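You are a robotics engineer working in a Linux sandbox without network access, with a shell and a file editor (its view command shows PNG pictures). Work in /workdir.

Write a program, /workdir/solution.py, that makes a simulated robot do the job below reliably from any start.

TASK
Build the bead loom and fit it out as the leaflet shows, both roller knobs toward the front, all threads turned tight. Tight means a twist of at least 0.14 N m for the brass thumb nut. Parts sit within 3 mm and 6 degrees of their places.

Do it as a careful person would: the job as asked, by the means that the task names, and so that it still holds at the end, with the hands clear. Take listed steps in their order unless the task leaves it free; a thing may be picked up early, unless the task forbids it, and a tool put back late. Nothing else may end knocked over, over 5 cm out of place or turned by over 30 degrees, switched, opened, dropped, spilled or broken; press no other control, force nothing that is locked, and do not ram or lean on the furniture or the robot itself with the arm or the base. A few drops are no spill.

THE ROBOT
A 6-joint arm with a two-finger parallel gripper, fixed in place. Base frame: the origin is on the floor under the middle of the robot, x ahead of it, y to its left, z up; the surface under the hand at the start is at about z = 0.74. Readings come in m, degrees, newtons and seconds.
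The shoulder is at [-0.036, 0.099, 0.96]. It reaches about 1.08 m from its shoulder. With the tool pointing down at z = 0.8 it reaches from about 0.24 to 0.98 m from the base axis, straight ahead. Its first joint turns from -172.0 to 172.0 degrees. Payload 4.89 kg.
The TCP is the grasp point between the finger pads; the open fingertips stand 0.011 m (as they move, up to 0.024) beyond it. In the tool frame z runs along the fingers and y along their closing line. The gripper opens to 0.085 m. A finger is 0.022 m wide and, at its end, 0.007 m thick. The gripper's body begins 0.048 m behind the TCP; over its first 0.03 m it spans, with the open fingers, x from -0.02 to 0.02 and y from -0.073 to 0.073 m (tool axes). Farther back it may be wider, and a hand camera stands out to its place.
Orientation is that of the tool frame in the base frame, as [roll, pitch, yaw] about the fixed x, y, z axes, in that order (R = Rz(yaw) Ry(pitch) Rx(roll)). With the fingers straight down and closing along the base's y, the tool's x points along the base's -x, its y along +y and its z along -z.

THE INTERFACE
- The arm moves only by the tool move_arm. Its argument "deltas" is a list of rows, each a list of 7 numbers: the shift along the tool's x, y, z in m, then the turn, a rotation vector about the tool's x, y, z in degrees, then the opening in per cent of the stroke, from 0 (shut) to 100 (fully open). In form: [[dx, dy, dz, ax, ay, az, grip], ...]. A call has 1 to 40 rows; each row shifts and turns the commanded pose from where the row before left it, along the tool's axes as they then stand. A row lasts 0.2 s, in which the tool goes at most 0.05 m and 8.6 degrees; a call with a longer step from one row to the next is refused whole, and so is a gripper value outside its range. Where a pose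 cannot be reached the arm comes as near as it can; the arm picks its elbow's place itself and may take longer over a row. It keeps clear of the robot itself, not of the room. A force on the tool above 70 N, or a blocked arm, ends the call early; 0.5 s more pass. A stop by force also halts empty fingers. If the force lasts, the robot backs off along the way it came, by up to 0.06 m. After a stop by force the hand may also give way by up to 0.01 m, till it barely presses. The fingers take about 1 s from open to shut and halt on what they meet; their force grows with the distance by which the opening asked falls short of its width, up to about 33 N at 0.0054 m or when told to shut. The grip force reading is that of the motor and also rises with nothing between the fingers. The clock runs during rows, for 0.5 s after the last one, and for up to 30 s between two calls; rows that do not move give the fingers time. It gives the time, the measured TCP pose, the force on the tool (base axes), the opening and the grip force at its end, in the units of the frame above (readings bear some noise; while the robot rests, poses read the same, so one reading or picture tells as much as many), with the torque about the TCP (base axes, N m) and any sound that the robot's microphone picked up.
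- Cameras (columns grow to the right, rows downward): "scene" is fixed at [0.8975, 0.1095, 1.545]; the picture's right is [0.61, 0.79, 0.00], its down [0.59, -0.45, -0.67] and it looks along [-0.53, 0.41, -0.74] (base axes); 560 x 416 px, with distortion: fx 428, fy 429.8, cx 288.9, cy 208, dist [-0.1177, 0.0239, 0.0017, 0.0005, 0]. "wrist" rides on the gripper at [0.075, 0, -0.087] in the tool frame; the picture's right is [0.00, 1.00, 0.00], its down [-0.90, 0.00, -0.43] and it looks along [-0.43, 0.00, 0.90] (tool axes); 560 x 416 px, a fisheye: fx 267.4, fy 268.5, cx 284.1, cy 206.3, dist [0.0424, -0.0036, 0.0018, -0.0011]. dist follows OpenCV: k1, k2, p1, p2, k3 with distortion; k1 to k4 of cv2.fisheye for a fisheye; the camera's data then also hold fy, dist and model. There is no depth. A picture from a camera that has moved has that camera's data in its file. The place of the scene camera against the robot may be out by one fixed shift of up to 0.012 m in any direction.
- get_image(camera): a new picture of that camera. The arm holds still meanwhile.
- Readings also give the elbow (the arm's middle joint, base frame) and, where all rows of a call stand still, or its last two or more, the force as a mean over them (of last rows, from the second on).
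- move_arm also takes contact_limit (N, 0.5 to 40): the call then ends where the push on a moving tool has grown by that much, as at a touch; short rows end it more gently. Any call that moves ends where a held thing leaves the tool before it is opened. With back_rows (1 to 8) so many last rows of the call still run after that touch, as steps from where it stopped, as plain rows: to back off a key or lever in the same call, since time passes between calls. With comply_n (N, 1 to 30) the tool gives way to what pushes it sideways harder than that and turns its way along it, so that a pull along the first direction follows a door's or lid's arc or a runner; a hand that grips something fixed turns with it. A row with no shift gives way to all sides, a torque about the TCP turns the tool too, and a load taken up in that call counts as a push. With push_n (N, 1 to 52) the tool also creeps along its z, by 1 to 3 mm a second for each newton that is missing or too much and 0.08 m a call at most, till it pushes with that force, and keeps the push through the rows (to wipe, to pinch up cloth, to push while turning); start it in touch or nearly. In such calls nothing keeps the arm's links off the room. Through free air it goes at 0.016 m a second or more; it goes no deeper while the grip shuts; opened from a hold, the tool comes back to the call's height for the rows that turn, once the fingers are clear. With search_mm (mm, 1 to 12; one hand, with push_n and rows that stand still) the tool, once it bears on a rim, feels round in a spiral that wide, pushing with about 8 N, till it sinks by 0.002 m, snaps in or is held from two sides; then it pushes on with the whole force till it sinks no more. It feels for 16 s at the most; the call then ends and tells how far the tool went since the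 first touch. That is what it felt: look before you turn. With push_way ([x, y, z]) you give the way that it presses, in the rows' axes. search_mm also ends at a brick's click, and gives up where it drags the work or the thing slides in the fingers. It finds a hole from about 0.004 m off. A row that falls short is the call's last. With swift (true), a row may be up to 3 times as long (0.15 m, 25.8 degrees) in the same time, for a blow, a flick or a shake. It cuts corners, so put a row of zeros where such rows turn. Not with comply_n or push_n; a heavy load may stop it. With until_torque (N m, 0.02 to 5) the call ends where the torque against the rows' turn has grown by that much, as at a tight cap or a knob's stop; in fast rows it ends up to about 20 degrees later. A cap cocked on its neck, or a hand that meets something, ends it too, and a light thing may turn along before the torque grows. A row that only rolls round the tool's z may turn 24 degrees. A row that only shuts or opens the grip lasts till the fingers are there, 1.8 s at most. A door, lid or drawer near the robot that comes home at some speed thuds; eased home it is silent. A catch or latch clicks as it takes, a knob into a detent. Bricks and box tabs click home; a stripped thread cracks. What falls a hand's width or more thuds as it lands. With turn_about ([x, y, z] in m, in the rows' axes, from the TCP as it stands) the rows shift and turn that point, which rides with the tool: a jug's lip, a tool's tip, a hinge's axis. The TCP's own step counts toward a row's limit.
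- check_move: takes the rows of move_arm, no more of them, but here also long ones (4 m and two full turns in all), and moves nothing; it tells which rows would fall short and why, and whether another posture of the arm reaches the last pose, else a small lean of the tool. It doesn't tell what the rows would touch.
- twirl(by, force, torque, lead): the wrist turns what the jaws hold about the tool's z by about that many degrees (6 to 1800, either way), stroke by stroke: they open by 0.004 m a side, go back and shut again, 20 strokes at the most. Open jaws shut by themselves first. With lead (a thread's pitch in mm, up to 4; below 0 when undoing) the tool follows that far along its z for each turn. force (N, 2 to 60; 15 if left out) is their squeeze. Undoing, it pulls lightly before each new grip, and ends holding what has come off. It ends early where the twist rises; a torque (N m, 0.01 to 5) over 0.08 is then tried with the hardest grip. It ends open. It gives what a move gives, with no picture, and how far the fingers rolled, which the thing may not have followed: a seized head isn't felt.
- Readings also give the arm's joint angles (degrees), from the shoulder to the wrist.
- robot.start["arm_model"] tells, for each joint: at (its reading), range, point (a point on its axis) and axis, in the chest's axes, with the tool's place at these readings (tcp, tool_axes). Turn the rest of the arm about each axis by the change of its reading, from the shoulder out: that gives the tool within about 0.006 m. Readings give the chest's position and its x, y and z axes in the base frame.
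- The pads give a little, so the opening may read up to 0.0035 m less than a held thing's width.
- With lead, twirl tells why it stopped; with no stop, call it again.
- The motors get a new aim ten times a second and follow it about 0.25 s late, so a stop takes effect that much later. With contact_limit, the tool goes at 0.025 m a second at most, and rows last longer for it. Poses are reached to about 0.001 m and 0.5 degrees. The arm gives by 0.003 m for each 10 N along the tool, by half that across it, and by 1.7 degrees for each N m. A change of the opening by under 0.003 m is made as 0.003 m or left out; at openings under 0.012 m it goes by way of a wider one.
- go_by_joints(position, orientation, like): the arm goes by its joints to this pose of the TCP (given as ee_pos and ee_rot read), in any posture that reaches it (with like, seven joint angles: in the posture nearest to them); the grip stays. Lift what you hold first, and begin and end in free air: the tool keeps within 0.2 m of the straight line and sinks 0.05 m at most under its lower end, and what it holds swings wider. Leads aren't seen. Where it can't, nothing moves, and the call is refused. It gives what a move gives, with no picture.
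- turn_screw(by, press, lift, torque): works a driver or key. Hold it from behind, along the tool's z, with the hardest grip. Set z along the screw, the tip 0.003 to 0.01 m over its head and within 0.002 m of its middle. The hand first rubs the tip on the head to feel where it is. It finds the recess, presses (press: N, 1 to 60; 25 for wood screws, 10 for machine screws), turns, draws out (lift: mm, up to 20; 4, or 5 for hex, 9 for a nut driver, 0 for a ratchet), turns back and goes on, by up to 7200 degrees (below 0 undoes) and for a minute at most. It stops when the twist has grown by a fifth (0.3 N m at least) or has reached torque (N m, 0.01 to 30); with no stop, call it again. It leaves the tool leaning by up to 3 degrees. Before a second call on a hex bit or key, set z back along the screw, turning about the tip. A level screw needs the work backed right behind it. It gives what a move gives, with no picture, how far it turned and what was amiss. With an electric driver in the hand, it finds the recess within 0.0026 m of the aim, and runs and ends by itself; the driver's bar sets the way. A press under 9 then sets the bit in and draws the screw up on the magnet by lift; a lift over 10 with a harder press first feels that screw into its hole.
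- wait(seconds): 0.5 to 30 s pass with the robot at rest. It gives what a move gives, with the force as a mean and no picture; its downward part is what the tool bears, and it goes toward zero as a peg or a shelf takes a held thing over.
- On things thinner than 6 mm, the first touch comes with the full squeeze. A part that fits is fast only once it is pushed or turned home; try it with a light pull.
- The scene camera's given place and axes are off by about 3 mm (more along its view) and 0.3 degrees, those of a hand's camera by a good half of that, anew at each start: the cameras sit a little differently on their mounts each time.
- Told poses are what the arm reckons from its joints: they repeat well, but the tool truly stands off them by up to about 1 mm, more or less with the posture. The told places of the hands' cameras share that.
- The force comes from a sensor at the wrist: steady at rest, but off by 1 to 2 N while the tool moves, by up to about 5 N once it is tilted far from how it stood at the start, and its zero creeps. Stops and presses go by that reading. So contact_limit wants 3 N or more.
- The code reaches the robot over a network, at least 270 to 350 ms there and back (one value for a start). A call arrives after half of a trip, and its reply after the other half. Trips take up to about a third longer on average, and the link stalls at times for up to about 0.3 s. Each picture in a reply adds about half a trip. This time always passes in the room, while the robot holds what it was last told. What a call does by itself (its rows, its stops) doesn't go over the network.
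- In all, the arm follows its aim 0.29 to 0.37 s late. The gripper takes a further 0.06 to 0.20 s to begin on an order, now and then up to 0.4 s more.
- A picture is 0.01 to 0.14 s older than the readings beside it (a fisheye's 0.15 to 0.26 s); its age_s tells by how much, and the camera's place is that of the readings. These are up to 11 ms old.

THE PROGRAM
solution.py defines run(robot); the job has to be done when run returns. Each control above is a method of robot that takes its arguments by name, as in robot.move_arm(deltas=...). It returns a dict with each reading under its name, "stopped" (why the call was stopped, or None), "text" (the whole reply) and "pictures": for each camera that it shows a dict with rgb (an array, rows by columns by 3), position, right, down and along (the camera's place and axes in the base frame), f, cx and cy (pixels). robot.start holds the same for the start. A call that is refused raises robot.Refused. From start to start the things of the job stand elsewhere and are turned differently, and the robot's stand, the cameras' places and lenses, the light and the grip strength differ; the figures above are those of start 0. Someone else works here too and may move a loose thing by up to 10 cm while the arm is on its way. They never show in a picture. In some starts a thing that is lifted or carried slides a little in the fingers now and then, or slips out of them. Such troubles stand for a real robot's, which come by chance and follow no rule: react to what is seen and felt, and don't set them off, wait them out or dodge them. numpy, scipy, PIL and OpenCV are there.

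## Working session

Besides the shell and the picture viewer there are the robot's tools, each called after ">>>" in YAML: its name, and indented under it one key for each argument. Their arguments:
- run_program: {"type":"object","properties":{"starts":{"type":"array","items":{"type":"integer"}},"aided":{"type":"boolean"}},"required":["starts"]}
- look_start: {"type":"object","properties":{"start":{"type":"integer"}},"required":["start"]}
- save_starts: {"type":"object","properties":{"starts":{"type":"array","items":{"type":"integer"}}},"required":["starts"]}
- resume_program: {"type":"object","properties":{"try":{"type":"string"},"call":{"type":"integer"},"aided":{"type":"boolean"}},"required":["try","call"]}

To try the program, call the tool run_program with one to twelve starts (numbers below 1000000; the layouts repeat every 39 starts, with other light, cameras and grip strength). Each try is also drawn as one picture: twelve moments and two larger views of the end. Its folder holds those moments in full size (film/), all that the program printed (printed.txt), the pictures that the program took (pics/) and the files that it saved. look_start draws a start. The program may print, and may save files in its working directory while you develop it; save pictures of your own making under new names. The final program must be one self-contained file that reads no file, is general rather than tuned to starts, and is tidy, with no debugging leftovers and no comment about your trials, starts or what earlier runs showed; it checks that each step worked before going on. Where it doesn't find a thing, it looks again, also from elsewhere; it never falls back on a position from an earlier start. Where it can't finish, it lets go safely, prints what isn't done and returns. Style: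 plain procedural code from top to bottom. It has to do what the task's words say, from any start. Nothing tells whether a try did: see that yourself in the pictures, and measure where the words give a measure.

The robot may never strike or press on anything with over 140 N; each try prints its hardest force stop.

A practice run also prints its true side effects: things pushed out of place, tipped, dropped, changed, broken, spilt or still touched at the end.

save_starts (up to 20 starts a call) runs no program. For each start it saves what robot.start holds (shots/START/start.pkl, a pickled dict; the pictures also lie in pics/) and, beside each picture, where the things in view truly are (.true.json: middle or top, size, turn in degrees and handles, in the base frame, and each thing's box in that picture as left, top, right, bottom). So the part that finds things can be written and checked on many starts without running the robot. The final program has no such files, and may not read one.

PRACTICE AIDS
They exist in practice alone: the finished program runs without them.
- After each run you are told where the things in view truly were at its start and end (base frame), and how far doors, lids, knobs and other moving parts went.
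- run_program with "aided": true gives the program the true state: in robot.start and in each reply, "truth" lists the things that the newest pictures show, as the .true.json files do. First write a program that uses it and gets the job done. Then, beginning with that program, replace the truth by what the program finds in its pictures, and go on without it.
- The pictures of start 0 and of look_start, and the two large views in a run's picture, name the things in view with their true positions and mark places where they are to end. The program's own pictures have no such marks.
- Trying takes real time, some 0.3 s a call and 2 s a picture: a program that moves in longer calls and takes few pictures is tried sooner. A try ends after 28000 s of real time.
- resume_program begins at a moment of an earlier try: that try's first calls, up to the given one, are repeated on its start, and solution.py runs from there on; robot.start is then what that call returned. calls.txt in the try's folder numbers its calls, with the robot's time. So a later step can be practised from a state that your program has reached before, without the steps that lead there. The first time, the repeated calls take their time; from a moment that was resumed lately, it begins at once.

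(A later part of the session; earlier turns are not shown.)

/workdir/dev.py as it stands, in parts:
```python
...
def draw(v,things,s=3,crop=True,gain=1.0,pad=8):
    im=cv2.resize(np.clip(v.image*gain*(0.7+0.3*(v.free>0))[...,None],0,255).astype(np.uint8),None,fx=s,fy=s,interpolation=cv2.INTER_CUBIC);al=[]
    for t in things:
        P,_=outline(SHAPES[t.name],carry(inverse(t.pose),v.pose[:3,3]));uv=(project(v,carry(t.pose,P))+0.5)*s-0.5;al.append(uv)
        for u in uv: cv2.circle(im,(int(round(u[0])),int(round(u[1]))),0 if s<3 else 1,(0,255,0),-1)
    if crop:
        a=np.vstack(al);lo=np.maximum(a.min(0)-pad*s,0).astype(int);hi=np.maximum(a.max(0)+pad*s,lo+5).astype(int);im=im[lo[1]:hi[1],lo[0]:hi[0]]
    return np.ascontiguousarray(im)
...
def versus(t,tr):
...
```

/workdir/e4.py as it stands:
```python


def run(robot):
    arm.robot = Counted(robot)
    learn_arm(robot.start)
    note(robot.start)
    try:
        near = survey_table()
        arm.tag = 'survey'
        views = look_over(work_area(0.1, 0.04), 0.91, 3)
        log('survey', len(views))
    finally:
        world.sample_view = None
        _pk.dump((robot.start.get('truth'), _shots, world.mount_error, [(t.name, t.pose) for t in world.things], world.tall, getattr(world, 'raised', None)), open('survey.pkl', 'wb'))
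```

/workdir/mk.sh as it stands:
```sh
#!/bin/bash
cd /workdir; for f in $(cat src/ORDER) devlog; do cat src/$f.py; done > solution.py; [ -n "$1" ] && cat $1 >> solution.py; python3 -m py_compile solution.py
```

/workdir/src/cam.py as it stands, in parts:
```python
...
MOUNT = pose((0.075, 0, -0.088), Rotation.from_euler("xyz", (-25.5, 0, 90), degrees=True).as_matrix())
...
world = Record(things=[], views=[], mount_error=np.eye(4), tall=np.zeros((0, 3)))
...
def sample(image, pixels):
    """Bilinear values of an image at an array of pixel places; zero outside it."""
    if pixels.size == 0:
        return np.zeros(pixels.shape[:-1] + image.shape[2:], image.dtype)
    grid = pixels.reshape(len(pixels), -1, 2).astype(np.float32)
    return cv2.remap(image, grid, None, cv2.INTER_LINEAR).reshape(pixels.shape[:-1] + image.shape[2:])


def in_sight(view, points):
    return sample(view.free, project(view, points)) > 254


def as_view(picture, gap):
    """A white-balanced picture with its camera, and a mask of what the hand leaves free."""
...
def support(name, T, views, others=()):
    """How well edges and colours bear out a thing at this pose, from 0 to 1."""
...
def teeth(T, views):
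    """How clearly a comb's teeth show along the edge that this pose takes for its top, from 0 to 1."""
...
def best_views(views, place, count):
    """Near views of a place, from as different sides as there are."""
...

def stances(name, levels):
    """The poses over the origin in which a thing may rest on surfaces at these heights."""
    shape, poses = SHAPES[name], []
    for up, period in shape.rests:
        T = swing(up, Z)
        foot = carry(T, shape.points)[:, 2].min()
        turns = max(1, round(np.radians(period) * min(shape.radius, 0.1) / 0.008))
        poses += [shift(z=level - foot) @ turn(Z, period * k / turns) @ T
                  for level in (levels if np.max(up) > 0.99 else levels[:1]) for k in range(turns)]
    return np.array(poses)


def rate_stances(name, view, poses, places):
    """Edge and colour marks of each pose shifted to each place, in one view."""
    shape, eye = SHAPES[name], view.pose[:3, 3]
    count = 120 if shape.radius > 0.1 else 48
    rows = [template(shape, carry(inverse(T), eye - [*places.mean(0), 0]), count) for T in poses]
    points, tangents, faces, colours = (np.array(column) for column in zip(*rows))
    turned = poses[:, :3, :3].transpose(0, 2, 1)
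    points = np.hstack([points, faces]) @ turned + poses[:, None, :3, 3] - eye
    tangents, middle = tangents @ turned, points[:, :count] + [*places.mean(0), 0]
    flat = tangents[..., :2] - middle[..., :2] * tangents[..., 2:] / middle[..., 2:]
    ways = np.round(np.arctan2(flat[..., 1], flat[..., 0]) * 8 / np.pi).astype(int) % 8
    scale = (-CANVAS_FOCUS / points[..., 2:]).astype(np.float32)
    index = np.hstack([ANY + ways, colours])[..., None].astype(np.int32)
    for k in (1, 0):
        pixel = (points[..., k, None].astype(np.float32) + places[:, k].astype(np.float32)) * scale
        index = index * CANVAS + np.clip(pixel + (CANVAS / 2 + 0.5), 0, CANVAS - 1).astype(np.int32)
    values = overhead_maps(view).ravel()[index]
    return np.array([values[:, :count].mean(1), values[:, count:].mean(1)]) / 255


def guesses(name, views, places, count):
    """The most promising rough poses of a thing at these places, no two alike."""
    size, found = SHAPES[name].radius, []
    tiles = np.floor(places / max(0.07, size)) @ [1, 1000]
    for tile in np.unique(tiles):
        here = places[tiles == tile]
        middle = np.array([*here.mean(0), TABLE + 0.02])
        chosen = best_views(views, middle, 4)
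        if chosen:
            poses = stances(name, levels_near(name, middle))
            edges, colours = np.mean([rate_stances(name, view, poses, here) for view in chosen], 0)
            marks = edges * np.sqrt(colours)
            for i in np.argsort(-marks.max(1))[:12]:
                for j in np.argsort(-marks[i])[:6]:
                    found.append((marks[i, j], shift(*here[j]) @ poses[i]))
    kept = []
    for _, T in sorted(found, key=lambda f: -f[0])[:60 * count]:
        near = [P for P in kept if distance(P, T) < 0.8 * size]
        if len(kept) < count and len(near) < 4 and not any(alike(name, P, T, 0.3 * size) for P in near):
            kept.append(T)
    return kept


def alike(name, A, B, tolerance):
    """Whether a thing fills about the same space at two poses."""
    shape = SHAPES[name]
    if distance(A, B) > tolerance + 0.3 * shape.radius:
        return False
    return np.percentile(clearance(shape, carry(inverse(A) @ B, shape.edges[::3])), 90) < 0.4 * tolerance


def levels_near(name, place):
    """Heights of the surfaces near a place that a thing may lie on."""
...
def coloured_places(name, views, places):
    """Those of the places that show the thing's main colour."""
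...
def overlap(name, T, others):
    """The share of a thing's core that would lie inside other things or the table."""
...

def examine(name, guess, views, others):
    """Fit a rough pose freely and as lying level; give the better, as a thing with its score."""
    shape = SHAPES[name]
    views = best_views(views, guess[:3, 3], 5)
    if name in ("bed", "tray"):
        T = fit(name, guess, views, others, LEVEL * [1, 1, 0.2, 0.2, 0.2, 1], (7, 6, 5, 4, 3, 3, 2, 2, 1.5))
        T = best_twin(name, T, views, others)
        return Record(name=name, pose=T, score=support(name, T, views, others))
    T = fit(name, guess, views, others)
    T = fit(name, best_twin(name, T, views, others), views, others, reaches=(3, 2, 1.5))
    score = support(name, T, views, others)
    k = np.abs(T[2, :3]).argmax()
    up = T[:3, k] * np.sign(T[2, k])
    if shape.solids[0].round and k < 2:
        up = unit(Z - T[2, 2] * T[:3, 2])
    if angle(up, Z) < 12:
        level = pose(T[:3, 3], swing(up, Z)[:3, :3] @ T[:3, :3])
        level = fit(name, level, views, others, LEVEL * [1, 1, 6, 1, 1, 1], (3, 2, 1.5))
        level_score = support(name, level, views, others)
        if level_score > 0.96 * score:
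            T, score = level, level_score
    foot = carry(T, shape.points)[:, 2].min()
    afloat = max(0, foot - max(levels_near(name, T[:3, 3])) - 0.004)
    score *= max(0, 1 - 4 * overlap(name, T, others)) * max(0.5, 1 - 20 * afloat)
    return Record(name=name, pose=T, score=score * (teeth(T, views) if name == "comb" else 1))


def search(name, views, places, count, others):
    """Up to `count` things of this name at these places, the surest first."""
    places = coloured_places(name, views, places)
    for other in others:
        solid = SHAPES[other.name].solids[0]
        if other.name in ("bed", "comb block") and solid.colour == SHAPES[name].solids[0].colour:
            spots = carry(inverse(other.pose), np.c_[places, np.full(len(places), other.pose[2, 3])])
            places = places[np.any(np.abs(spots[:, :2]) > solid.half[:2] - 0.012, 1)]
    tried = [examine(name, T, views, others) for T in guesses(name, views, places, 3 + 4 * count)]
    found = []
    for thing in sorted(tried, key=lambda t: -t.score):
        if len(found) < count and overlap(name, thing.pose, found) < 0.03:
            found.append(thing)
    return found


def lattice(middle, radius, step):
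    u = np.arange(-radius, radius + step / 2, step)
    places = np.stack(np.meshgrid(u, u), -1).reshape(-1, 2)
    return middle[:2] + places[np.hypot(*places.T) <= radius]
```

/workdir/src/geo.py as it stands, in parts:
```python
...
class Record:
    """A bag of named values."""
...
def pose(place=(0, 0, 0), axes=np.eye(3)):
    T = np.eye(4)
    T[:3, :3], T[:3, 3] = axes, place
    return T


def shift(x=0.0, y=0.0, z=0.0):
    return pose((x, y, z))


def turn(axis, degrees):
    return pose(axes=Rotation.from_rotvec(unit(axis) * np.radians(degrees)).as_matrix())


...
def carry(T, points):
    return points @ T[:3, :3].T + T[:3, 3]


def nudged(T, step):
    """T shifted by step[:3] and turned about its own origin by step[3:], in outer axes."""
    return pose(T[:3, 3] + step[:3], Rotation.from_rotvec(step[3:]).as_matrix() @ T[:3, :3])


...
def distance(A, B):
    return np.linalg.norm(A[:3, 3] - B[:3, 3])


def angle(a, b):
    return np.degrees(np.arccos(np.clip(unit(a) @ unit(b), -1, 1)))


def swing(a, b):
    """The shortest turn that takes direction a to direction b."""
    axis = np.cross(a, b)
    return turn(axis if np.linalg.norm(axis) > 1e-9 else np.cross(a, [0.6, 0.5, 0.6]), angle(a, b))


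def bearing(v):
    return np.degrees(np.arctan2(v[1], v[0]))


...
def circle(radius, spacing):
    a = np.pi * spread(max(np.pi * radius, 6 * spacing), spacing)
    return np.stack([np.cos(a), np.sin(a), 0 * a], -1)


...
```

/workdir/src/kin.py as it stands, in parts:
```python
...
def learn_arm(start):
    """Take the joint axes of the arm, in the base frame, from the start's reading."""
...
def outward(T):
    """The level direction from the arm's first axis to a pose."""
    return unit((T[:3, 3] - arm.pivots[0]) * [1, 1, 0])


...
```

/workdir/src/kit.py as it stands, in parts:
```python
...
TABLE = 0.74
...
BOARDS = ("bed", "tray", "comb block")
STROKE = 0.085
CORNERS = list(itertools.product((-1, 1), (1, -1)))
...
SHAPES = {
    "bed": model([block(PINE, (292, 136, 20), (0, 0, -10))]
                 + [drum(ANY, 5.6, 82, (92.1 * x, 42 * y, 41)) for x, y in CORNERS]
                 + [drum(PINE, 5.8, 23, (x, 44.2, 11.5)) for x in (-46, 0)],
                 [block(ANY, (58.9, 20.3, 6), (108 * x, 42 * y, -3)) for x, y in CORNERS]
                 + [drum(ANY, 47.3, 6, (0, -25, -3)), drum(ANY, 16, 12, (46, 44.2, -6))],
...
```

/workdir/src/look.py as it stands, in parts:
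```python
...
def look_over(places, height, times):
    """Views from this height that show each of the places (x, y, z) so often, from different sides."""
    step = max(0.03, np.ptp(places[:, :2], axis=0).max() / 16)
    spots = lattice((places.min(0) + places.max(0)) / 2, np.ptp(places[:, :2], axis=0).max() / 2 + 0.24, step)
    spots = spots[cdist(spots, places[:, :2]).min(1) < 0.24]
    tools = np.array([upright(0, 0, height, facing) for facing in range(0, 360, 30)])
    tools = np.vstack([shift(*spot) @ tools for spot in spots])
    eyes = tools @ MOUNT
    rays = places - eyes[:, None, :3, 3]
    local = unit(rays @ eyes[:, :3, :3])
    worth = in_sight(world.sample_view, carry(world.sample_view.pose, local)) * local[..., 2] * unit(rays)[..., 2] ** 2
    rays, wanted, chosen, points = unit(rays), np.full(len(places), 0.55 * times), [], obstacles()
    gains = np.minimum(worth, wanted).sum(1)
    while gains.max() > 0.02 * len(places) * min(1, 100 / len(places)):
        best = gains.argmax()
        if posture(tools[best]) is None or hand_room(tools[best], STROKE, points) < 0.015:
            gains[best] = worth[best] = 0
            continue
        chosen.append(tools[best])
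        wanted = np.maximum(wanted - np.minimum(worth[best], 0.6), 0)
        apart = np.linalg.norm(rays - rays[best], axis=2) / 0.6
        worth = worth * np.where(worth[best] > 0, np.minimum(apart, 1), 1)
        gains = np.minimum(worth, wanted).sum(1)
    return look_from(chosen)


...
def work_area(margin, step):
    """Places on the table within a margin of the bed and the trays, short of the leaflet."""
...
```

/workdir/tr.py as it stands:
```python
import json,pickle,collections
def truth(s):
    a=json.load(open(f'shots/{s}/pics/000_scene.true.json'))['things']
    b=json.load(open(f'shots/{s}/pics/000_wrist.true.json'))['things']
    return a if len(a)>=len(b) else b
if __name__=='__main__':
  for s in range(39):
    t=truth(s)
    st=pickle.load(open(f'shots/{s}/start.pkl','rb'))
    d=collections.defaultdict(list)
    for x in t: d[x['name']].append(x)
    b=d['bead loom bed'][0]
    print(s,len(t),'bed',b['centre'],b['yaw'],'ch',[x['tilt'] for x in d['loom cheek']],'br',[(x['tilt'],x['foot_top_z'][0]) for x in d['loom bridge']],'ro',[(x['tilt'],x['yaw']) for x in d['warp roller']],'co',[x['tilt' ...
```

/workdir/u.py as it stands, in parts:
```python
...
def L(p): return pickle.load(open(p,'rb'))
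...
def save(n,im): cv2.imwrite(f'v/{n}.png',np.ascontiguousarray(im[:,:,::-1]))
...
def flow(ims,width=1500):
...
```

>>> run_program:
  starts: [0,14,18,27]
  aided: true

```text
start 0: the program crashed; ended at 15 s after 6 calls; force stops 0; side effects: none; picture: runs/009_start0/film.png
truly, at the start (base frame, m): bead loom bed middle [0.328, 0.529, 0.791], turned 5.0 degrees; loom cheek middle [-0.128, 0.455, 0.749], turned 85.0 degrees; loom cheek middle [0.016, 0.663, 0.749], turned -1.0 degrees; loom cheek middle [-0.002, 0.525, 0.779], turned -156.0 degrees; loom cheek middle [0.188, 0.631, 0.749], turned 87.0 degrees; warp roller middle [0.539, 0.43, 0.76], turned -3.0 degrees; loom bridge middle [-0.009, 0.4, 0.754], turned 164.0 degrees; warp comb middle [0.511, 0.519, 0.759], turned -4.0 degrees; warp roller middle [0.596, 0.427, 0.76], turned -3.0 degrees; loom bridge middle [0.082, 0.442, 0.754], turned -1.0 degrees; warp comb middle [0.698, 0.422, 0.761], turned -3.0 degrees; red thread spool middle [0.54, 0.616, 0.766], turned -155.0 degrees; blue thread spool middle [0.59, 0.61, 0.766], turned 82.0 degrees; yellow needle case middle [0.639, 0.585, 0.778], turned -3.0 degrees; seed bead tin middle [0.697, 0.582, 0.761], turned -3.0 degrees; brass thumb nut middle [0.665, 0.478, 0.755], turned 99.0 degrees
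truly, at the end (base frame, m): bead loom bed middle [0.328, 0.529, 0.791], turned 5.0 degrees; loom cheek middle [-0.128, 0.455, 0.749], turned 85.0 degrees; loom cheek middle [0.016, 0.663, 0.749], turned -1.0 degrees; loom cheek middle [-0.002, 0.525, 0.779], turned -156.0 degrees; loom cheek middle [0.188, 0.631, 0.749], turned 87.0 degrees; warp roller middle [0.539, 0.43, 0.76], turned -3.0 degrees; loom bridge middle [-0.009, 0.4, 0.754], turned 164.0 degrees; warp comb middle [0.511, 0.519, 0.759], turned -4.0 degrees; warp roller middle [0.596, 0.427, 0.76], turned -3.0 degrees; loom bridge middle [0.082, 0.442, 0.754], turned -1.0 degrees; warp comb middle [0.698, 0.422, 0.761], turned -3.0 degrees; red thread spool middle [0.54, 0.616, 0.766], turned -155.0 degrees; blue thread spool middle [0.59, 0.61, 0.766], turned 82.0 degrees; yellow needle case middle [0.639, 0.585, 0.778], turned -3.0 degrees; seed bead tin middle [0.697, 0.582, 0.761], turned -3.0 degrees; brass thumb nut middle [0.665, 0.478, 0.755], turned 99.0 degrees
Traceback (most recent call last):
  File "solution.py", line 1145, in run
    near = survey_table()
  File "solution.py", line 1079, in survey_table
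    bed, views = find_bed()
                 ~~~~~~~~^^
  File "solution.py", line 1070, in find_bed
    beds = search("bed", views, lattice(0 * X, 1.0, 0.008), 1, [])
  File "solution.py", line 714, in search
    places = coloured_places(name, views, places)
  File "solution.py", line 668, in coloured_places
    weight = in_sight(view, spots) * (np.abs(pixels - CANVAS / 2).max(1) < CANVAS / 2 - 20)
             ~~~~~~~~^^^^^^^^^^^^^
  File "solution.py", line 331, in in_sight
    return sample(view.free, project(view, points)) > 254
           ~~~~~~^^^^^^^^^^^^^^^^^^^^^^^^^^^^^^^^^^
  File "solution.py", line 327, in sample
    return cv2.remap(image, grid, None, cv2.INTER_LINEAR).reshape(pixels.shape[:-1] + image.shape[2:])
           ~~~~~~~~~^^^^^^^^^^^^^^^^^^^^^^^^^^^^^^^^^^^^^
cv2.error: OpenCV(4.12.0) /io/opencv/modules/imgproc/src/imgwarp.cpp:1713: error: (-215:Assertion failed) dst.cols < SHRT_MAX && dst.rows < SHRT_MAX && src.cols < SHRT_MAX && src.rows < SHRT_MAX in function 'remap'

start 14: the program crashed; ended at 16 s after 6 calls; force stops 0; side effects: none; picture: runs/009_start14/film.png
truly, at the start (base frame, m): bead loom bed middle [0.475, 0.582, 0.791], turned -173.0 degrees; loom cheek middle [0.081, 0.552, 0.779], turned 168.0 degrees; loom cheek middle [0.332, 0.428, 0.749], turned -93.0 degrees; loom cheek middle [0.15, 0.609, 0.779], turned -142.0 degrees; loom cheek middle [0.031, 0.528, 0.749], turned -139.0 degrees; warp roller middle [0.69, 0.435, 0.76], turned 0.0 degrees; loom bridge middle [0.069, 0.386, 0.753], turned 123.0 degrees; warp comb middle [0.823, 0.353, 0.756], turned -150.0 degrees; warp roller middle [0.747, 0.435, 0.76], turned 0.0 degrees; loom bridge middle [0.186, 0.37, 0.754], turned -18.0 degrees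; warp comb middle [0.85, 0.435, 0.761], turned 0.0 degrees; red thread spool middle [0.723, 0.594, 0.766], turned 165.0 degrees; blue thread spool middle [0.829, 0.659, 0.753], turned 179.0 degrees; yellow needle case middle [0.783, 0.595, 0.778], turned 0.0 degrees; seed bead tin middle [0.861, 0.557, 0.761], turned 4.0 degrees; brass thumb nut middle [0.687, 0.537, 0.755], turned 180.0 degrees
truly, at the end (base frame, m): bead loom bed middle [0.475, 0.582, 0.791], turned -173.0 degrees; loom cheek middle [0.081, 0.552, 0.779], turned 168.0 degrees; loom cheek middle [0.332, 0.428, 0.749], turned -93.0 degrees; loom cheek middle [0.15, 0.609, 0.779], turned -142.0 degrees; loom cheek middle [0.031, 0.528, 0.749], turned -139.0 degrees; warp roller middle [0.69, 0.435, 0.76], turned 0.0 degrees; loom bridge middle [0.069, 0.386, 0.753], turned 123.0 degrees; warp comb middle [0.823, 0.353, 0.756], turned -150.0 degrees; warp roller middle [0.747, 0.435, 0.76], turned 0.0 degrees; loom bridge middle [0.186, 0.37, 0.754], turned -18.0 degrees; warp comb middle [0.85, 0.435, 0.761], turned 0.0 degrees; red thread spool middle [0.723, 0.594, 0.766], turned 165.0 degrees; blue thread spool middle [0.829, 0.659, 0.753], turned 179.0 degrees; yellow needle case middle [0.783, 0.595, 0.778], turned 0.0 degrees; seed bead tin middle [0.861, 0.557, 0.761], turned 4.0 degrees; brass thumb nut middle [0.687, 0.537, 0.755], turned 180.0 degrees
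Traceback (most recent call last):
  File "solution.py", line 1145, in run
    near = survey_table()
  File "solution.py", line 1079, in survey_table
    bed, views = find_bed()
                 ~~~~~~~~^^
  File "solution.py", line 1070, in find_bed
    beds = search("bed", views, lattice(0 * X, 1.0, 0.008), 1, [])
  File "solution.py", line 714, in search
    places = coloured_places(name, views, places)
  File "solution.py", line 668, in coloured_places
    weight = in_sight(view, spots) * (np.abs(pixels - CANVAS / 2).max(1) < CANVAS / 2 - 20)
             ~~~~~~~~^^^^^^^^^^^^^
  File "solution.py", line 331, in in_sight
    return sample(view.free, project(view, points)) > 254
           ~~~~~~^^^^^^^^^^^^^^^^^^^^^^^^^^^^^^^^^^
  File "solution.py", line 327, in sample
    return cv2.remap(image, grid, None, cv2.INTER_LINEAR).reshape(pixels.shape[:-1] + image.shape[2:])
           ~~~~~~~~~^^^^^^^^^^^^^^^^^^^^^^^^^^^^^^^^^^^^^
cv2.error: OpenCV(4.12.0) /io/opencv/modules/imgproc/src/imgwarp.cpp:1713: error: (-215:Assertion failed) dst.cols < SHRT_MAX && dst.rows < SHRT_MAX && src.cols < SHRT_MAX && src.rows < SHRT_MAX in function 'remap'

start 18: the program crashed; ended at 15 s after 6 calls; force stops 0; side effects: none; picture: runs/009_start18/film.png
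truly, at the start (base frame, m): bead loom bed middle [0.27, 0.605, 0.791], turned -3.0 degrees; loom cheek middle [-0.121, 0.669, 0.779], turned 14.0 degrees; loom cheek middle [-0.124, 0.624, 0.779], turned -2.0 degrees; loom cheek middle [-0.083, 0.578, 0.779], turned -76.0 degrees; loom cheek middle [0.028, 0.677, 0.779], turned -148.0 degrees; warp roller middle [0.498, 0.484, 0.76], turned 0.0 degrees; loom bridge middle [-0.085, 0.437, 0.754], turned 156.0 degrees; warp comb middle [0.636, 0.524, 0.759], turned -85.0 degrees; warp roller middle [0.555, 0.484, 0.76], turned 0.0 degrees; loom bridge middle [0.026, 0.429, 0.754], turned 17.0 degrees; warp comb middle [0.697, 0.448, 0.743], turned -76.0 degrees; red thread spool middle [0.64, 0.382, 0.753], turned -177.0 degrees; blue thread spool middle [0.503, 0.708, 0.753], turned 176.0 degrees; yellow needle case middle [0.589, 0.644, 0.778], turned 0.0 degrees; seed bead tin middle [0.647, 0.644, 0.761], turned 0.0 degrees; brass thumb nut middle [0.528, 0.573, 0.755], turned 129.0 degrees
truly, at the end (base frame, m): bead loom bed middle [0.27, 0.605, 0.791], turned -3.0 degrees; loom cheek middle [-0.121, 0.669, 0.779], turned 14.0 degrees; loom cheek middle [-0.124, 0.624, 0.779], turned -2.0 degrees; loom cheek middle [-0.083, 0.578, 0.779], turned -76.0 degrees; loom cheek middle [0.028, 0.677, 0.779], turned -148.0 degrees; warp roller middle [0.498, 0.484, 0.76], turned 0.0 degrees; loom bridge middle [-0.085, 0.437, 0.754], turned 156.0 degrees; warp comb middle [0.636, 0.524, 0.759], turned -85.0 degrees; warp roller middle [0.555, 0.484, 0.76], turned 0.0 degrees; loom bridge middle [0.026, 0.429, 0.754], turned 17.0 degrees; warp comb middle [0.697, 0.448, 0.743], turned -76.0 degrees; red thread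 spool middle [0.64, 0.382, 0.753], turned -177.0 degrees; blue thread spool middle [0.503, 0.708, 0.753], turned 176.0 degrees; yellow needle case middle [0.589, 0.644, 0.778], turned 0.0 degrees; seed bead tin middle [0.647, 0.644, 0.761], turned 0.0 degrees; brass thumb nut middle [0.528, 0.573, 0.755], turned 129.0 degrees
Traceback (most recent call last):
  File "solution.py", line 1145, in run
    near = survey_table()
  File "solution.py", line 1079, in survey_table
    bed, views = find_bed()
                 ~~~~~~~~^^
  File "solution.py", line 1070, in find_bed
    beds = search("bed", views, lattice(0 * X, 1.0, 0.008), 1, [])
  File "solution.py", line 714, in search
    places = coloured_places(name, views, places)
  File "solution.py", line 668, in coloured_places
    weight = in_sight(view, spots) * (np.abs(pixels - CANVAS / 2).max(1) < CANVAS / 2 - 20)
             ~~~~~~~~^^^^^^^^^^^^^
  File "solution.py", line 331, in in_sight
    return sample(view.free, project(view, points)) > 254
           ~~~~~~^^^^^^^^^^^^^^^^^^^^^^^^^^^^^^^^^^
  File "solution.py", line 327, in sample
    return cv2.remap(image, grid, None, cv2.INTER_LINEAR).reshape(pixels.shape[:-1] + image.shape[2:])
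           ~~~~~~~~~^^^^^^^^^^^^^^^^^^^^^^^^^^^^^^^^^^^^^
cv2.error: OpenCV(4.12.0) /io/opencv/modules/imgproc/src/imgwarp.cpp:1713: error: (-215:Assertion failed) dst.cols < SHRT_MAX && dst.rows < SHRT_MAX && src.cols < SHRT_MAX && src.rows < SHRT_MAX in function 'remap'

start 27: the program crashed; ended at 20 s after 7 calls; force stops 0; side effects: none; picture: runs/009_start27/film.png
truly, at the start (base frame, m): bead loom bed middle [0.658, -0.079, 0.791], turned -100.0 degrees; loom cheek middle [0.571, 0.184, 0.779], turned -7.0 degrees; loom cheek middle [0.502, 0.331, 0.779], turned -141.0 degrees; loom cheek middle [0.652, 0.174, 0.779], turned -99.0 degrees; loom cheek middle [0.703, 0.212, 0.779], turned 104.0 degrees; warp roller middle [0.535, -0.29, 0.76], turned -90.0 degrees; loom bridge middle [0.589, 0.323, 0.754], turned 146.0 degrees; warp comb middle [0.511, -0.488, 0.743], turned 96.0 degrees; warp roller middle [0.535, -0.347, 0.76], turned -90.0 degrees; loom bridge middle [0.479, 0.141, 0.754], turned -92.0 degrees; warp comb middle [0.535, -0.45, 0.761], turned -90.0 degrees; red thread spool middle [0.695, -0.28, 0.766], turned -90.0 degrees; blue thread spool middle [0.472, -0.39, 0.766], turned -53.0 degrees; yellow needle case middle [0.695, -0.383, 0.778], turned -90.0 degrees; seed bead tin middle [0.701, -0.472, 0.761], turned -61.0 degrees; brass thumb nut middle [0.637, -0.287, 0.755], turned 90.0 degrees
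truly, at the end (base frame, m): bead loom bed middle [0.658, -0.079, 0.791], turned -100.0 degrees; loom cheek middle [0.571, 0.184, 0.779], turned -7.0 degrees; loom cheek middle [0.502, 0.331, 0.779], turned -141.0 degrees; loom cheek middle [0.652, 0.174, 0.779], turned -99.0 degrees; loom cheek middle [0.703, 0.212, 0.779], turned 104.0 degrees; warp roller middle [0.535, -0.29, 0.76], turned -90.0 degrees; loom bridge middle [0.589, 0.323, 0.754], turned 146.0 degrees; warp comb middle [0.511, -0.488, 0.743], turned 96.0 degrees; warp roller middle [0.535, -0.347, 0.76], turned -90.0 degrees; loom bridge middle [0.479, 0.141, 0.754], turned -92.0 degrees; warp comb middle [0.535, -0.45, 0.761], turned -90.0 degrees; red thread spool middle [0.695, -0.28, 0.766], turned -90.0 degrees; blue thread spool middle [0.472, -0.39, 0.766], turned -53.0 degrees; yellow needle case middle [0.695, -0.383, 0.778], turned -90.0 degrees; seed bead tin middle [0.701, -0.472, 0.761], turned -61.0 degrees; brass thumb nut middle [0.637, -0.287, 0.755], turned 90.0 degrees
Traceback (most recent call last):
  File "solution.py", line 1145, in run
    near = survey_table()
  File "solution.py", line 1079, in survey_table
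    bed, views = find_bed()
                 ~~~~~~~~^^
  File "solution.py", line 1070, in find_bed
    beds = search("bed", views, lattice(0 * X, 1.0, 0.008), 1, [])
  File "solution.py", line 714, in search
    places = coloured_places(name, views, places)
  File "solution.py", line 668, in coloured_places
    weight = in_sight(view, spots) * (np.abs(pixels - CANVAS / 2).max(1) < CANVAS / 2 - 20)
             ~~~~~~~~^^^^^^^^^^^^^
  File "solution.py", line 331, in in_sight
    return sample(view.free, project(view, points)) > 254
           ~~~~~~^^^^^^^^^^^^^^^^^^^^^^^^^^^^^^^^^^
  File "solution.py", line 327, in sample
    return cv2.remap(image, grid, None, cv2.INTER_LINEAR).reshape(pixels.shape[:-1] + image.shape[2:])
           ~~~~~~~~~^^^^^^^^^^^^^^^^^^^^^^^^^^^^^^^^^^^^^
cv2.error: OpenCV(4.12.0) /io/opencv/modules/imgproc/src/imgwarp.cpp:1713: error: (-215:Assertion failed) dst.cols < SHRT_MAX && dst.rows < SHRT_MAX && src.cols < SHRT_MAX && src.rows < SHRT_MAX in function 'remap'
```

```bash
cd /workdir; python3 - <<'E'
s=open('src/cam.py').read()
a=s.index("    if pixels.size == 0:");b=s.index("def in_sight")
s=s[:a]+'''    count = pixels.size // 2
    grid = np.zeros((count // 256 + 1, 256, 2), np.float32)
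    grid.reshape(-1, 2)[:count] = pixels.reshape(-1, 2)
    values = cv2.remap(image, grid, None, cv2.INTER_LINEAR).reshape(-1, *image.shape[2:])
    return values[:count].reshape(pixels.shape[:-1] + image.shape[2:])


'''+s[b:]
open('src/cam.py','w').write(s)
E
python3 - <<'E'
import sys;sys.path.insert(0,'/workdir')
import os;os.chdir('/workdir')
from tr import truth
for t in truth(8): print(t)
E
cat runs/009_start27/calls.txt | cut -c1-200; cat runs/009_start27/printed.txt | head -3
```

```text
{'name': 'bead loom bed', 'centre': [0.425, 0.465, 0.791], 'size': [0.292, 0.136, 0.102], 'yaw': 0.0, 'tilt': 0, 'foot_top_z': [0.74, 0.842], 'box': [226, 137, 342, 224]}
{'name': 'loom cheek', 'centre': [-0.025, 0.433, 0.771], 'size': [0.057, 0.018, 0.063], 'yaw': -103.0, 'tilt': 0, 'foot_top_z': [0.74, 0.803], 'box': [122, 110, 148, 138]}
{'name': 'loom cheek', 'centre': [0.069, 0.511, 0.779], 'size': [0.057, 0.018, 0.063], 'yaw': -118.0, 'tilt': 0, 'foot_top_z': [0.748, 0.811], 'box': [162, 99, 189, 125]}
{'name': 'loom cheek', 'centre': [0.186, 0.452, 0.779], 'size': [0.057, 0.018, 0.063], 'yaw': -179.0, 'tilt': 0, 'foot_top_z': [0.748, 0.811], 'box': [189, 135, 215, 157]}
{'name': 'loom cheek', 'centre': [0.165, 0.607, 0.749], 'size': [0.057, 0.018, 0.063], 'yaw': 30.0, 'tilt': 90, 'foot_top_z': [0.74, 0.758], 'box': [213, 90, 234, 114]}
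{'name': 'warp roller', 'centre': [0.64, 0.385, 0.76], 'size': [0.024, 0.118, 0.024], 'yaw': 0.0, 'tilt': 2, 'foot_top_z': [0.748, 0.772], 'box': [333, 218, 356, 261]}
{'name': 'loom bridge', 'centre': [0.063, 0.382, 0.754], 'size': [0.053, 0.102, 0.012], 'yaw': -54.0, 'tilt': 0, 'foot_top_z': [0.748, 0.76], 'box': [135, 141, 174, 167]}
{'name': 'warp comb', 'centre': [0.758, 0.298, 0.748], 'size': [0.006, 0.048, 0.022], 'yaw': -90.0, 'tilt': 100, 'foot_top_z': [0.74, 0.755], 'box': [364, 283, 384, 295]}
{'name': 'warp roller', 'centre': [0.697, 0.385, 0.76], 'size': [0.024, 0.118, 0.024], 'yaw': 0.0, 'tilt': 2, 'foot_top_z': [0.748, 0.772], 'box': [354, 227, 376, 271]}
{'name': 'loom bridge', 'centre': [0.194, 0.348, 0.754], 'size': [0.053, 0.102, 0.012], 'yaw': 153.0, 'tilt': 0, 'foot_top_z': [0.748, 0.76], 'box': [169, 165, 211, 203]}
{'name': 'warp comb', 'centre': [0.842, 0.405, 0.747], 'size': [0.006, 0.048, 0.022], 'yaw': -165.0, 'tilt': 111, 'foot_top_z': [0.74, 0.754], 'box': [413, 255, 423, 274]}
{'name': 'red thread spool', 'centre': [0.588, 0.523, 0.762], 'size': [0.026, 0.026, 0.036], 'yaw': -84.0, 'tilt': 47, 'foot_top_z': [0.738, 0.785], 'box': [340, 176, 356, 192]}
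{'name': 'blue thread spool', 'centre': [0.685, 0.567, 0.766], 'size': [0.026, 0.026, 0.036], 'yaw': 67.0, 'tilt': 0, 'foot_top_z': [0.748, 0.784], 'box': [382, 177, 394, 191]}
{'name': 'yellow needle case', 'centre': [0.733, 0.545, 0.778], 'size': [0.015, 0.015, 0.06], 'yaw': 0.0, 'tilt': 0, 'foot_top_z': [0.748, 0.808], 'box': [398, 192, 408, 202]}
{'name': 'seed bead tin', 'centre': [0.812, 0.563, 0.761], 'size': [0.046, 0.046, 0.026], 'yaw': -65.0, 'tilt': 0, 'foot_top_z': [0.748, 0.774], 'box': [421, 195, 440, 214]}
{'name': 'brass thumb nut', 'centre': [0.747, 0.434, 0.755], 'size': [0.022, 0.022, 0.014], 'yaw': -115.0, 'tilt': 0, 'foot_top_z': [0.748, 0.762], 'box': [385, 234, 394, 243]}
1 2.1 s move_arm
2 2.4 s get_image
3 8.3 s move_arm
4 8.6 s get_image
5 17.9 s move_arm
6 19.7 s move_arm
7 20.0 s get_image
Traceback (most recent call last):
```

```bash
cd /workdir; ./mk.sh e4.py
```

```text
(no output)
```

>>> run_program:
  starts: [14]
  aided: true

```text
start 14: the program ran to its end; ended at 145 s after 60 calls; force stops 0; side effects: none; picture: runs/010_start14/film.png
truly, at the start (base frame, m): bead loom bed middle [0.475, 0.582, 0.791], turned -173.0 degrees; loom cheek middle [0.081, 0.552, 0.779], turned 168.0 degrees; loom cheek middle [0.332, 0.428, 0.749], turned -93.0 degrees; loom cheek middle [0.15, 0.609, 0.779], turned -142.0 degrees; loom cheek middle [0.031, 0.528, 0.749], turned -139.0 degrees; warp roller middle [0.69, 0.435, 0.76], turned 0.0 degrees; loom bridge middle [0.069, 0.386, 0.753], turned 123.0 degrees; warp comb middle [0.823, 0.353, 0.756], turned -150.0 degrees; warp roller middle [0.747, 0.435, 0.76], turned 0.0 degrees; loom bridge middle [0.186, 0.37, 0.754], turned -18.0 degrees; warp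 comb middle [0.85, 0.435, 0.761], turned 0.0 degrees; red thread spool middle [0.723, 0.594, 0.766], turned 165.0 degrees; blue thread spool middle [0.829, 0.659, 0.753], turned 179.0 degrees; yellow needle case middle [0.783, 0.595, 0.778], turned 0.0 degrees; seed bead tin middle [0.861, 0.557, 0.761], turned 4.0 degrees; brass thumb nut middle [0.687, 0.537, 0.755], turned 180.0 degrees
truly, at the end (base frame, m): bead loom bed middle [0.475, 0.582, 0.791], turned -173.0 degrees; loom cheek middle [0.081, 0.552, 0.779], turned 168.0 degrees; loom cheek middle [0.332, 0.428, 0.749], turned -93.0 degrees; loom cheek middle [0.15, 0.609, 0.779], turned -142.0 degrees; loom cheek middle [0.031, 0.528, 0.749], turned -139.0 degrees; warp roller middle [0.69, 0.435, 0.76], turned 0.0 degrees; loom bridge middle [0.069, 0.386, 0.753], turned 123.0 degrees; warp comb middle [0.823, 0.353, 0.756], turned -150.0 degrees; warp roller middle [0.747, 0.435, 0.76], turned 0.0 degrees; loom bridge middle [0.186, 0.37, 0.754], turned -18.0 degrees; warp comb middle [0.85, 0.435, 0.761], turned 0.0 degrees; red thread spool middle [0.723, 0.594, 0.766], turned 165.0 degrees; blue thread spool middle [0.829, 0.659, 0.753], turned 179.0 degrees; yellow needle case middle [0.783, 0.595, 0.778], turned 0.0 degrees; seed bead tin middle [0.861, 0.557, 0.761], turned 4.0 degrees; brass thumb nut middle [0.687, 0.537, 0.755], turned 180.0 degrees
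```

```bash
cd /workdir; cat runs/010_start14/log.txt
```

```text
[  15.5    35 #6 p3] bed [(np.float64(0.69), array([0.4755, 0.5823, 0.7598]))]
[  40.8    94 #18 p9] trays [np.float64(0.57), np.float64(0.46)] raised 2191 1134
[  64.1   138 #26 p13] mount [ 0.8133  0.5549 -1.2577 -0.9269 -1.1202 -0.5816] [0.4752 0.5823 0.7597] -172.9841436940556
[ 144.4   280 #60 p29] survey 16
```

```bash
cd /workdir; cat >> src/look.py <<'E'


def find_parts(views):
    """Find the fixtures and parts of the kit in these views of the whole work area."""
    places = work_area(0.11, 0.004)[:, :2]
    for name, count in [("comb block", 1), *PARTS.items()]:
        found = [t for t in search(name, views, places, count, world.things) if t.score > SURE]
        world.things += found
        if name in HOLDERS:
            world.things += [Record(name=HOLDERS[name], pose=t.pose) for t in found]
E
python3 - <<'E'
s=open('/workdir/src/kit.py').read()
s=s.replace("STROKE =",'''PARTS = {"roller": 2, "bridge": 2, "cheek": 4, "tin": 1, "red spool": 1, "blue spool": 1,
         "needle case": 1, "nut": 4, "comb": 2}
HOLDERS = {"roller": "chocks", "needle case": "ring"}
STROKE =''')
open('/workdir/src/kit.py','w').write(s)
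s=open('/workdir/src/cam.py').read()
s=s.replace("LOOSE =","SURE = 0.3\nLOOSE =",1)
s=s.replace('''    k = np.abs(T[2, :3]).argmax()
''','''    k = np.abs(T[2, :3]).argmax()
''')
s=s.replace('''    return Record(name=name, pose=T, score=score * (teeth''','''    return Record(name=name, pose=tidied(name, T), score=score * (teeth''')
s=s.replace('''def examine(''','''def tidied(name, T):
    """The same look with the thing's z up if it has two like ends, and a round thing's x up."""
    if name in TWO_ENDED and T[2, 2] < 0:
        T = T @ turn(X, 180)
    return T @ turn(Z, bearing(T[2, :2])) if SHAPES[name].solids[0].round else T


def examine(''')
open('/workdir/src/cam.py','w').write(s)
s=open('/workdir/src/kit.py').read()
s=s.replace("HOLDERS =",'TWO_ENDED = ("red spool", "blue spool", "nut")\nHOLDERS =')
open('/workdir/src/kit.py','w').write(s)
E
cat >> dev.py <<'E'
def load_survey(f):
    tr,shots,world.mount_error,th,world.tall,world.raised=L(f);V=[]
    for c,gap,tag in shots:
        c=dict(c);c['rgb']=cv2.imdecode(c['rgb'],1);v=as_view(c,gap);v.tag=tag;V.append(v)
    world.things=[Record(name=n,pose=T,score=1) for n,T in th];world.bed=world.things[0];world.sample_view=V[0]
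    return tr,V
def plan_map(V=(),k=900,extra=()):
    c=world.bed.pose[:2,3];im=np.full((k,k,3),255,np.uint8);f=lambda p:((p[...,:2]-c)*[1,-1]*k/1.3+k/2).astype(int)
    for p in f(world.tall): cv2.circle(im,tuple(p),1,(200,200,255),-1)
    for p in f(getattr(world,'raised',np.zeros((0,3)))): cv2.circle(im,tuple(p),1,(255,0,255),-1)
    for t in world.things:
        for p in f(carry(t.pose,SHAPES[t.name].edges)): cv2.circle(im,tuple(p),0,(0,0,0),-1)
    for v in V: cv2.arrowedLine(im,tuple(f(v.pose[:3,3])),tuple(f(v.tool[:3,3])),(255,0,0),1)
    cv2.circle(im,tuple(f(np.array([.06,0]))),8,(0,128,0),2)
    return im
E
cat > t9.py <<'E'
from dev import *
for f in sys.argv[1:]:
    tr,V=load_survey(f+'/survey.pkl');t0=time.time()
    sv=[v for v in V if v.tool[2,3]<1]
    find_parts(sv)
    r=[versus(t,tr) for t in world.things if t.name in PARTS]
    miss={n:k-sum(t.name==n for t in world.things) for n,k in PARTS.items()}
    print(f[5:],len(V),round(time.time()-t0),'MISS',{n:k for n,k in miss.items() if k},' | '.join(x for (x,b),t in zip(r,[t for t in world.things if t.name in PARTS]) if b or t.score<0.45 or '-v' in os.environ.get('V','')),flush=True)
    pickle.dump([(t.name,t.pose,getattr(t,'score',1)) for t in world.things],open(f+'/things.pkl','wb'))
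    save('m'+f.split('start')[1],plan_map(sv,700))
E
V=-v python3 t9.py runs/010_start14
```

```text
010_start14 29 24 MISS {'comb': 1} roller 0.66 d1.6 | roller 0.62 d1.3 | bridge 0.75 d0.8 t8/7 | bridge 0.71 d0.7 | cheek 0.78 d1.2 | cheek 0.75 d1.4 | cheek 0.73 d1.0 t90/90 | cheek 0.69 d1.0 t90/90 | tin 0.72 d1.4 | red spool 0.68 d1.7 | blue spool 0.58 d1.0 t90/90 | needle case 0.51 d1.2 | nut 0.62 z756 t0 | nut 0.57 z756 t0 | nut 0.56 d1.0 | nut 0.54 z750 t18 | comb 0.67 d1.5 t13/14
```

View /workdir/v/m14.png

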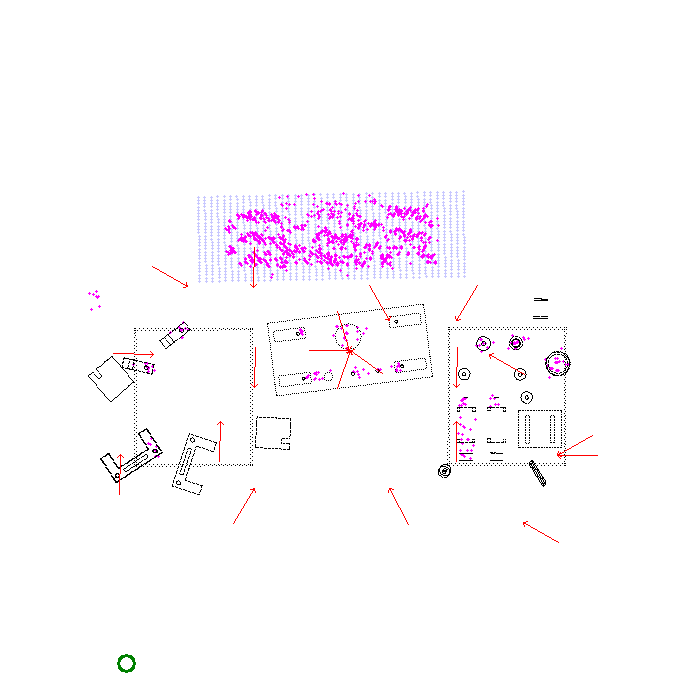

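```bash
cd /workdir; cat > t10.py <<'E'
from dev import *
f,name=sys.argv[1],sys.argv[2];c=np.array([float(x) for x in sys.argv[3].split(',')])
tr,V=load_survey(f+'/survey.pkl');sv=[v for v in V if v.tool[2,3]<1]
world.things=[Record(name=n,pose=T,score=s) for n,T,s in L(f+'/things.pkl') if not(n==name and np.linalg.norm(T[:2,3]-c[:2])<0.03)]
P=coloured_places(name,sv,lattice(c,0.03,0.004));print(len(P))
E=[]
for T in guesses(name,sv,P,8):
    e=examine(name,T,sv,world.things);E.append(e);bv=best_views(sv,e.pose[:3,3],5)
    print(T[:3,3],round(angle(T[:3,2],Z)),'->',versus(e,tr)[0],e.pose[:3,3],round(support(name,e.pose,bv,world.things),2),round(teeth(e.pose,bv),2),round(overlap(name,e.pose,world.things),2))
e=max(E,key=lambda e:e.score)
save('a',flow([draw(v,[e],5,pad=14,gain=1.2) for v in best_views(sv,c,5)]))
E
python3 t10.py runs/010_start14 comb 0.85,0.435,0.761
```

```text
103
[0.856  0.437  0.7599] 90 -> **comb 0.00 d7.6 t75/0 [0.8567 0.4364 0.7577] 0.57 0.91 0.38
[0.856  0.433  0.7599] 90 -> **comb 0.00 d7.4 t75/0 [0.8567 0.4359 0.7578] 0.57 0.91 0.38
[0.856  0.437  0.7511] 90 -> **comb 0.00 d9.8 t90/0 [0.857  0.4368 0.7544] 0.57 0.63 0.75
[0.856  0.441  0.7599] 90 -> **comb 0.00 d9.1 t75/0 [0.8565 0.4407 0.7581] 0.51 0.88 0.3
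[0.836  0.441  0.7511] 90 -> **comb 0.00 d19.3 t91/0 [0.8356 0.4416 0.75  ] 0.44 0.49 0.85
[0.836  0.445  0.7511] 90 -> **comb 0.00 d22.7 t126/0 [0.8347 0.4512 0.7565] 0.13 0.16 0.38
[0.836  0.425  0.7511] 90 -> **comb 0.00 d18.8 t90/0 [0.8363 0.4252 0.7527] 0.51 0.54 1.0
[0.856  0.417  0.7599] 90 -> **comb 0.00 d17.9 t75/0 [0.8567 0.4187 0.7578] 0.44 0.76 0.36
```

View /workdir/v/a.png

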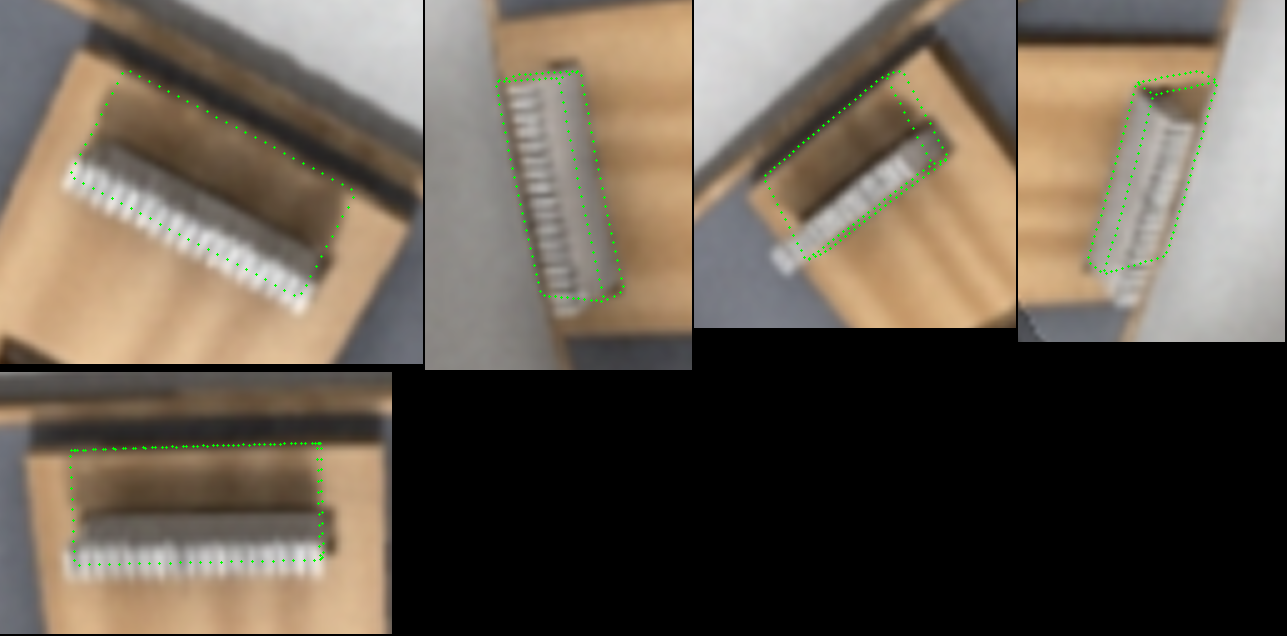

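```bash
cd /workdir; python3 - <<'E'
s=open('src/cam.py').read()
a=s.index("def stances(");b=s.index("def rate_stances")
s=s[:a]+'''def stances(name, up, period, levels):
    """Poses over the origin in which a thing rests, with this axis up, on surfaces at these heights."""
    shape, T = SHAPES[name], swing(up, Z)
    foot = carry(T, shape.points)[:, 2].min()
    turns = max(1, round(np.radians(period) * min(shape.radius, 0.1) / 0.008))
    return np.array([shift(z=level - foot) @ turn(Z, period * k / turns) @ T
                     for level in (levels if np.max(up) > 0.99 else levels[:1]) for k in range(turns)])


'''+s[b:]
a=s.index("def guesses(");b=s.index("def alike")
s=s[:a]+'''def guesses(name, rest, views, places, count, others):
    """The most promising rough poses of a thing resting in one way at these places, no two alike."""
    size, found, kept = SHAPES[name].radius, [], []
    tiles = np.floor(places / max(0.07, size)) @ [1, 1000]
    for tile in np.unique(tiles):
        here = places[tiles == tile]
        middle = np.array([*here.mean(0), TABLE + 0.02])
        chosen = best_views(views, middle, 4)
        if chosen:
            poses = stances(name, *rest, levels_near(name, middle))
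            edges, colours = np.mean([rate_stances(name, view, poses, here) for view in chosen], 0)
            marks = edges * np.sqrt(colours)
            found += [(marks[i, j], shift(*here[j]) @ poses[i])
                      for i in np.argsort(-marks.max(1))[:10] for j in np.argsort(-marks[i])[:6]]
    for _, T in sorted(found, key=lambda f: -f[0])[:60 * count]:
        near = [P for P in kept if distance(P, T) < 0.8 * size]
        if len(kept) < count and len(near) < 3 and not any(alike(name, P, T, 0.3 * size) for P in near):
            kept += [T] if name == "tray" or overlap(name, T, others) < 0.45 else []
    return kept


'''+s[b:]
s=s.replace('''    tried = [examine(name, T, views, others) for T in guesses(name, views, places, 3 + 4 * count)]
''','''    tried = [examine(name, T, views, others) for rest in SHAPES[name].rests
             for T in guesses(name, rest, views, places, 2 + 3 * count, others)]
''')
open('src/cam.py','w').write(s)
s=open('src/look.py').read()
s=s.replace('''    tools = np.vstack([shift(*spot) @ tools for spot in spots])
''','''    tools = np.vstack([shift(*spot) @ tools for spot in spots])
    for T in tools[np.hypot(*tools[:, :2, 3].T) > 0.88]:
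        tools = np.vstack([tools, [nudged(T, np.r_[0, 0, 0, 0.4 * np.cross(outward(T), Z)])]])
''')
s=s.replace('''    for T in tools[np.hypot(*tools[:, :2, 3].T) > 0.88]:
        tools = np.vstack([tools, [nudged(T, np.r_[0, 0, 0, 0.4 * np.cross(outward(T), Z)])]])
''','''    leaning = [nudged(T, np.r_[0, 0, 0, 0.4 * np.cross(outward(T), Z)]) for T in tools if 0.9 < np.hypot(*T[:2, 3]) < 1.1]
    tools = np.vstack([tools, np.reshape(leaning, (-1, 4, 4))])
''')
open('src/look.py','w').write(s)
E
sed -i 's/for T in guesses(name,sv,P,8):/for T in [T for r in SHAPES[name].rests for T in guesses(name,r,sv,P,4,world.things)]:/' t10.py
V=-v python3 t9.py runs/010_start14
cat > t11.py <<'E'
from dev import *
tr,V=load_survey('runs/010_start14/survey.pkl');learn_arm(L('shots/14/start.pkl'))
corners = np.vstack([carry(t.pose, SHAPES[t.name].edges) for t in world.things] + [0 * X]);world.fence = cv2.convexHull(corners[:, :2].astype(np.float32))
import dev
dev.look_from=lambda tools:[Record(pose=T@MOUNT,tool=T) for T in tools]
t0=time.time();vs=dev.look_over(work_area(0.1,0.04),0.91,3);print(len(vs),time.time()-t0)
c=np.array([.829,.659,.753]);v2=dev.look_over(c+0.015*np.array([0*X,X,-X,Y,-Y]),0.85,3);print(len(v2),time.time()-t0)
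c=np.array([.15,.609,.77]);v3=dev.look_over(c+0.015*np.array([0*X,X,-X,Y,-Y]),0.85,3);print(len(v3),time.time()-t0)
save('a',np.hstack([plan_map(vs,700),plan_map(v2+v3,700)]))
E
python3 t11.py
```

```text
010_start14 29 30 MISS {'bridge': 1} roller 0.66 d1.6 | roller 0.62 d1.3 | bridge 0.71 d0.7 | cheek 0.78 d1.2 | cheek 0.75 d1.4 | cheek 0.73 d1.0 t90/90 | cheek 0.69 d1.0 t90/90 | tin 0.72 d1.4 | red spool 0.68 d1.7 | blue spool 0.58 d1.0 t90/90 | needle case 0.51 d1.2 | nut 0.62 z756 t0 | nut 0.57 z756 t0 | nut 0.56 d1.0 | nut 0.54 z750 t18 | comb 0.71 d0.5 | comb 0.67 d1.5 t13/14
17 0.724510669708252
3 0.7865200042724609
3 0.7995529174804688
```

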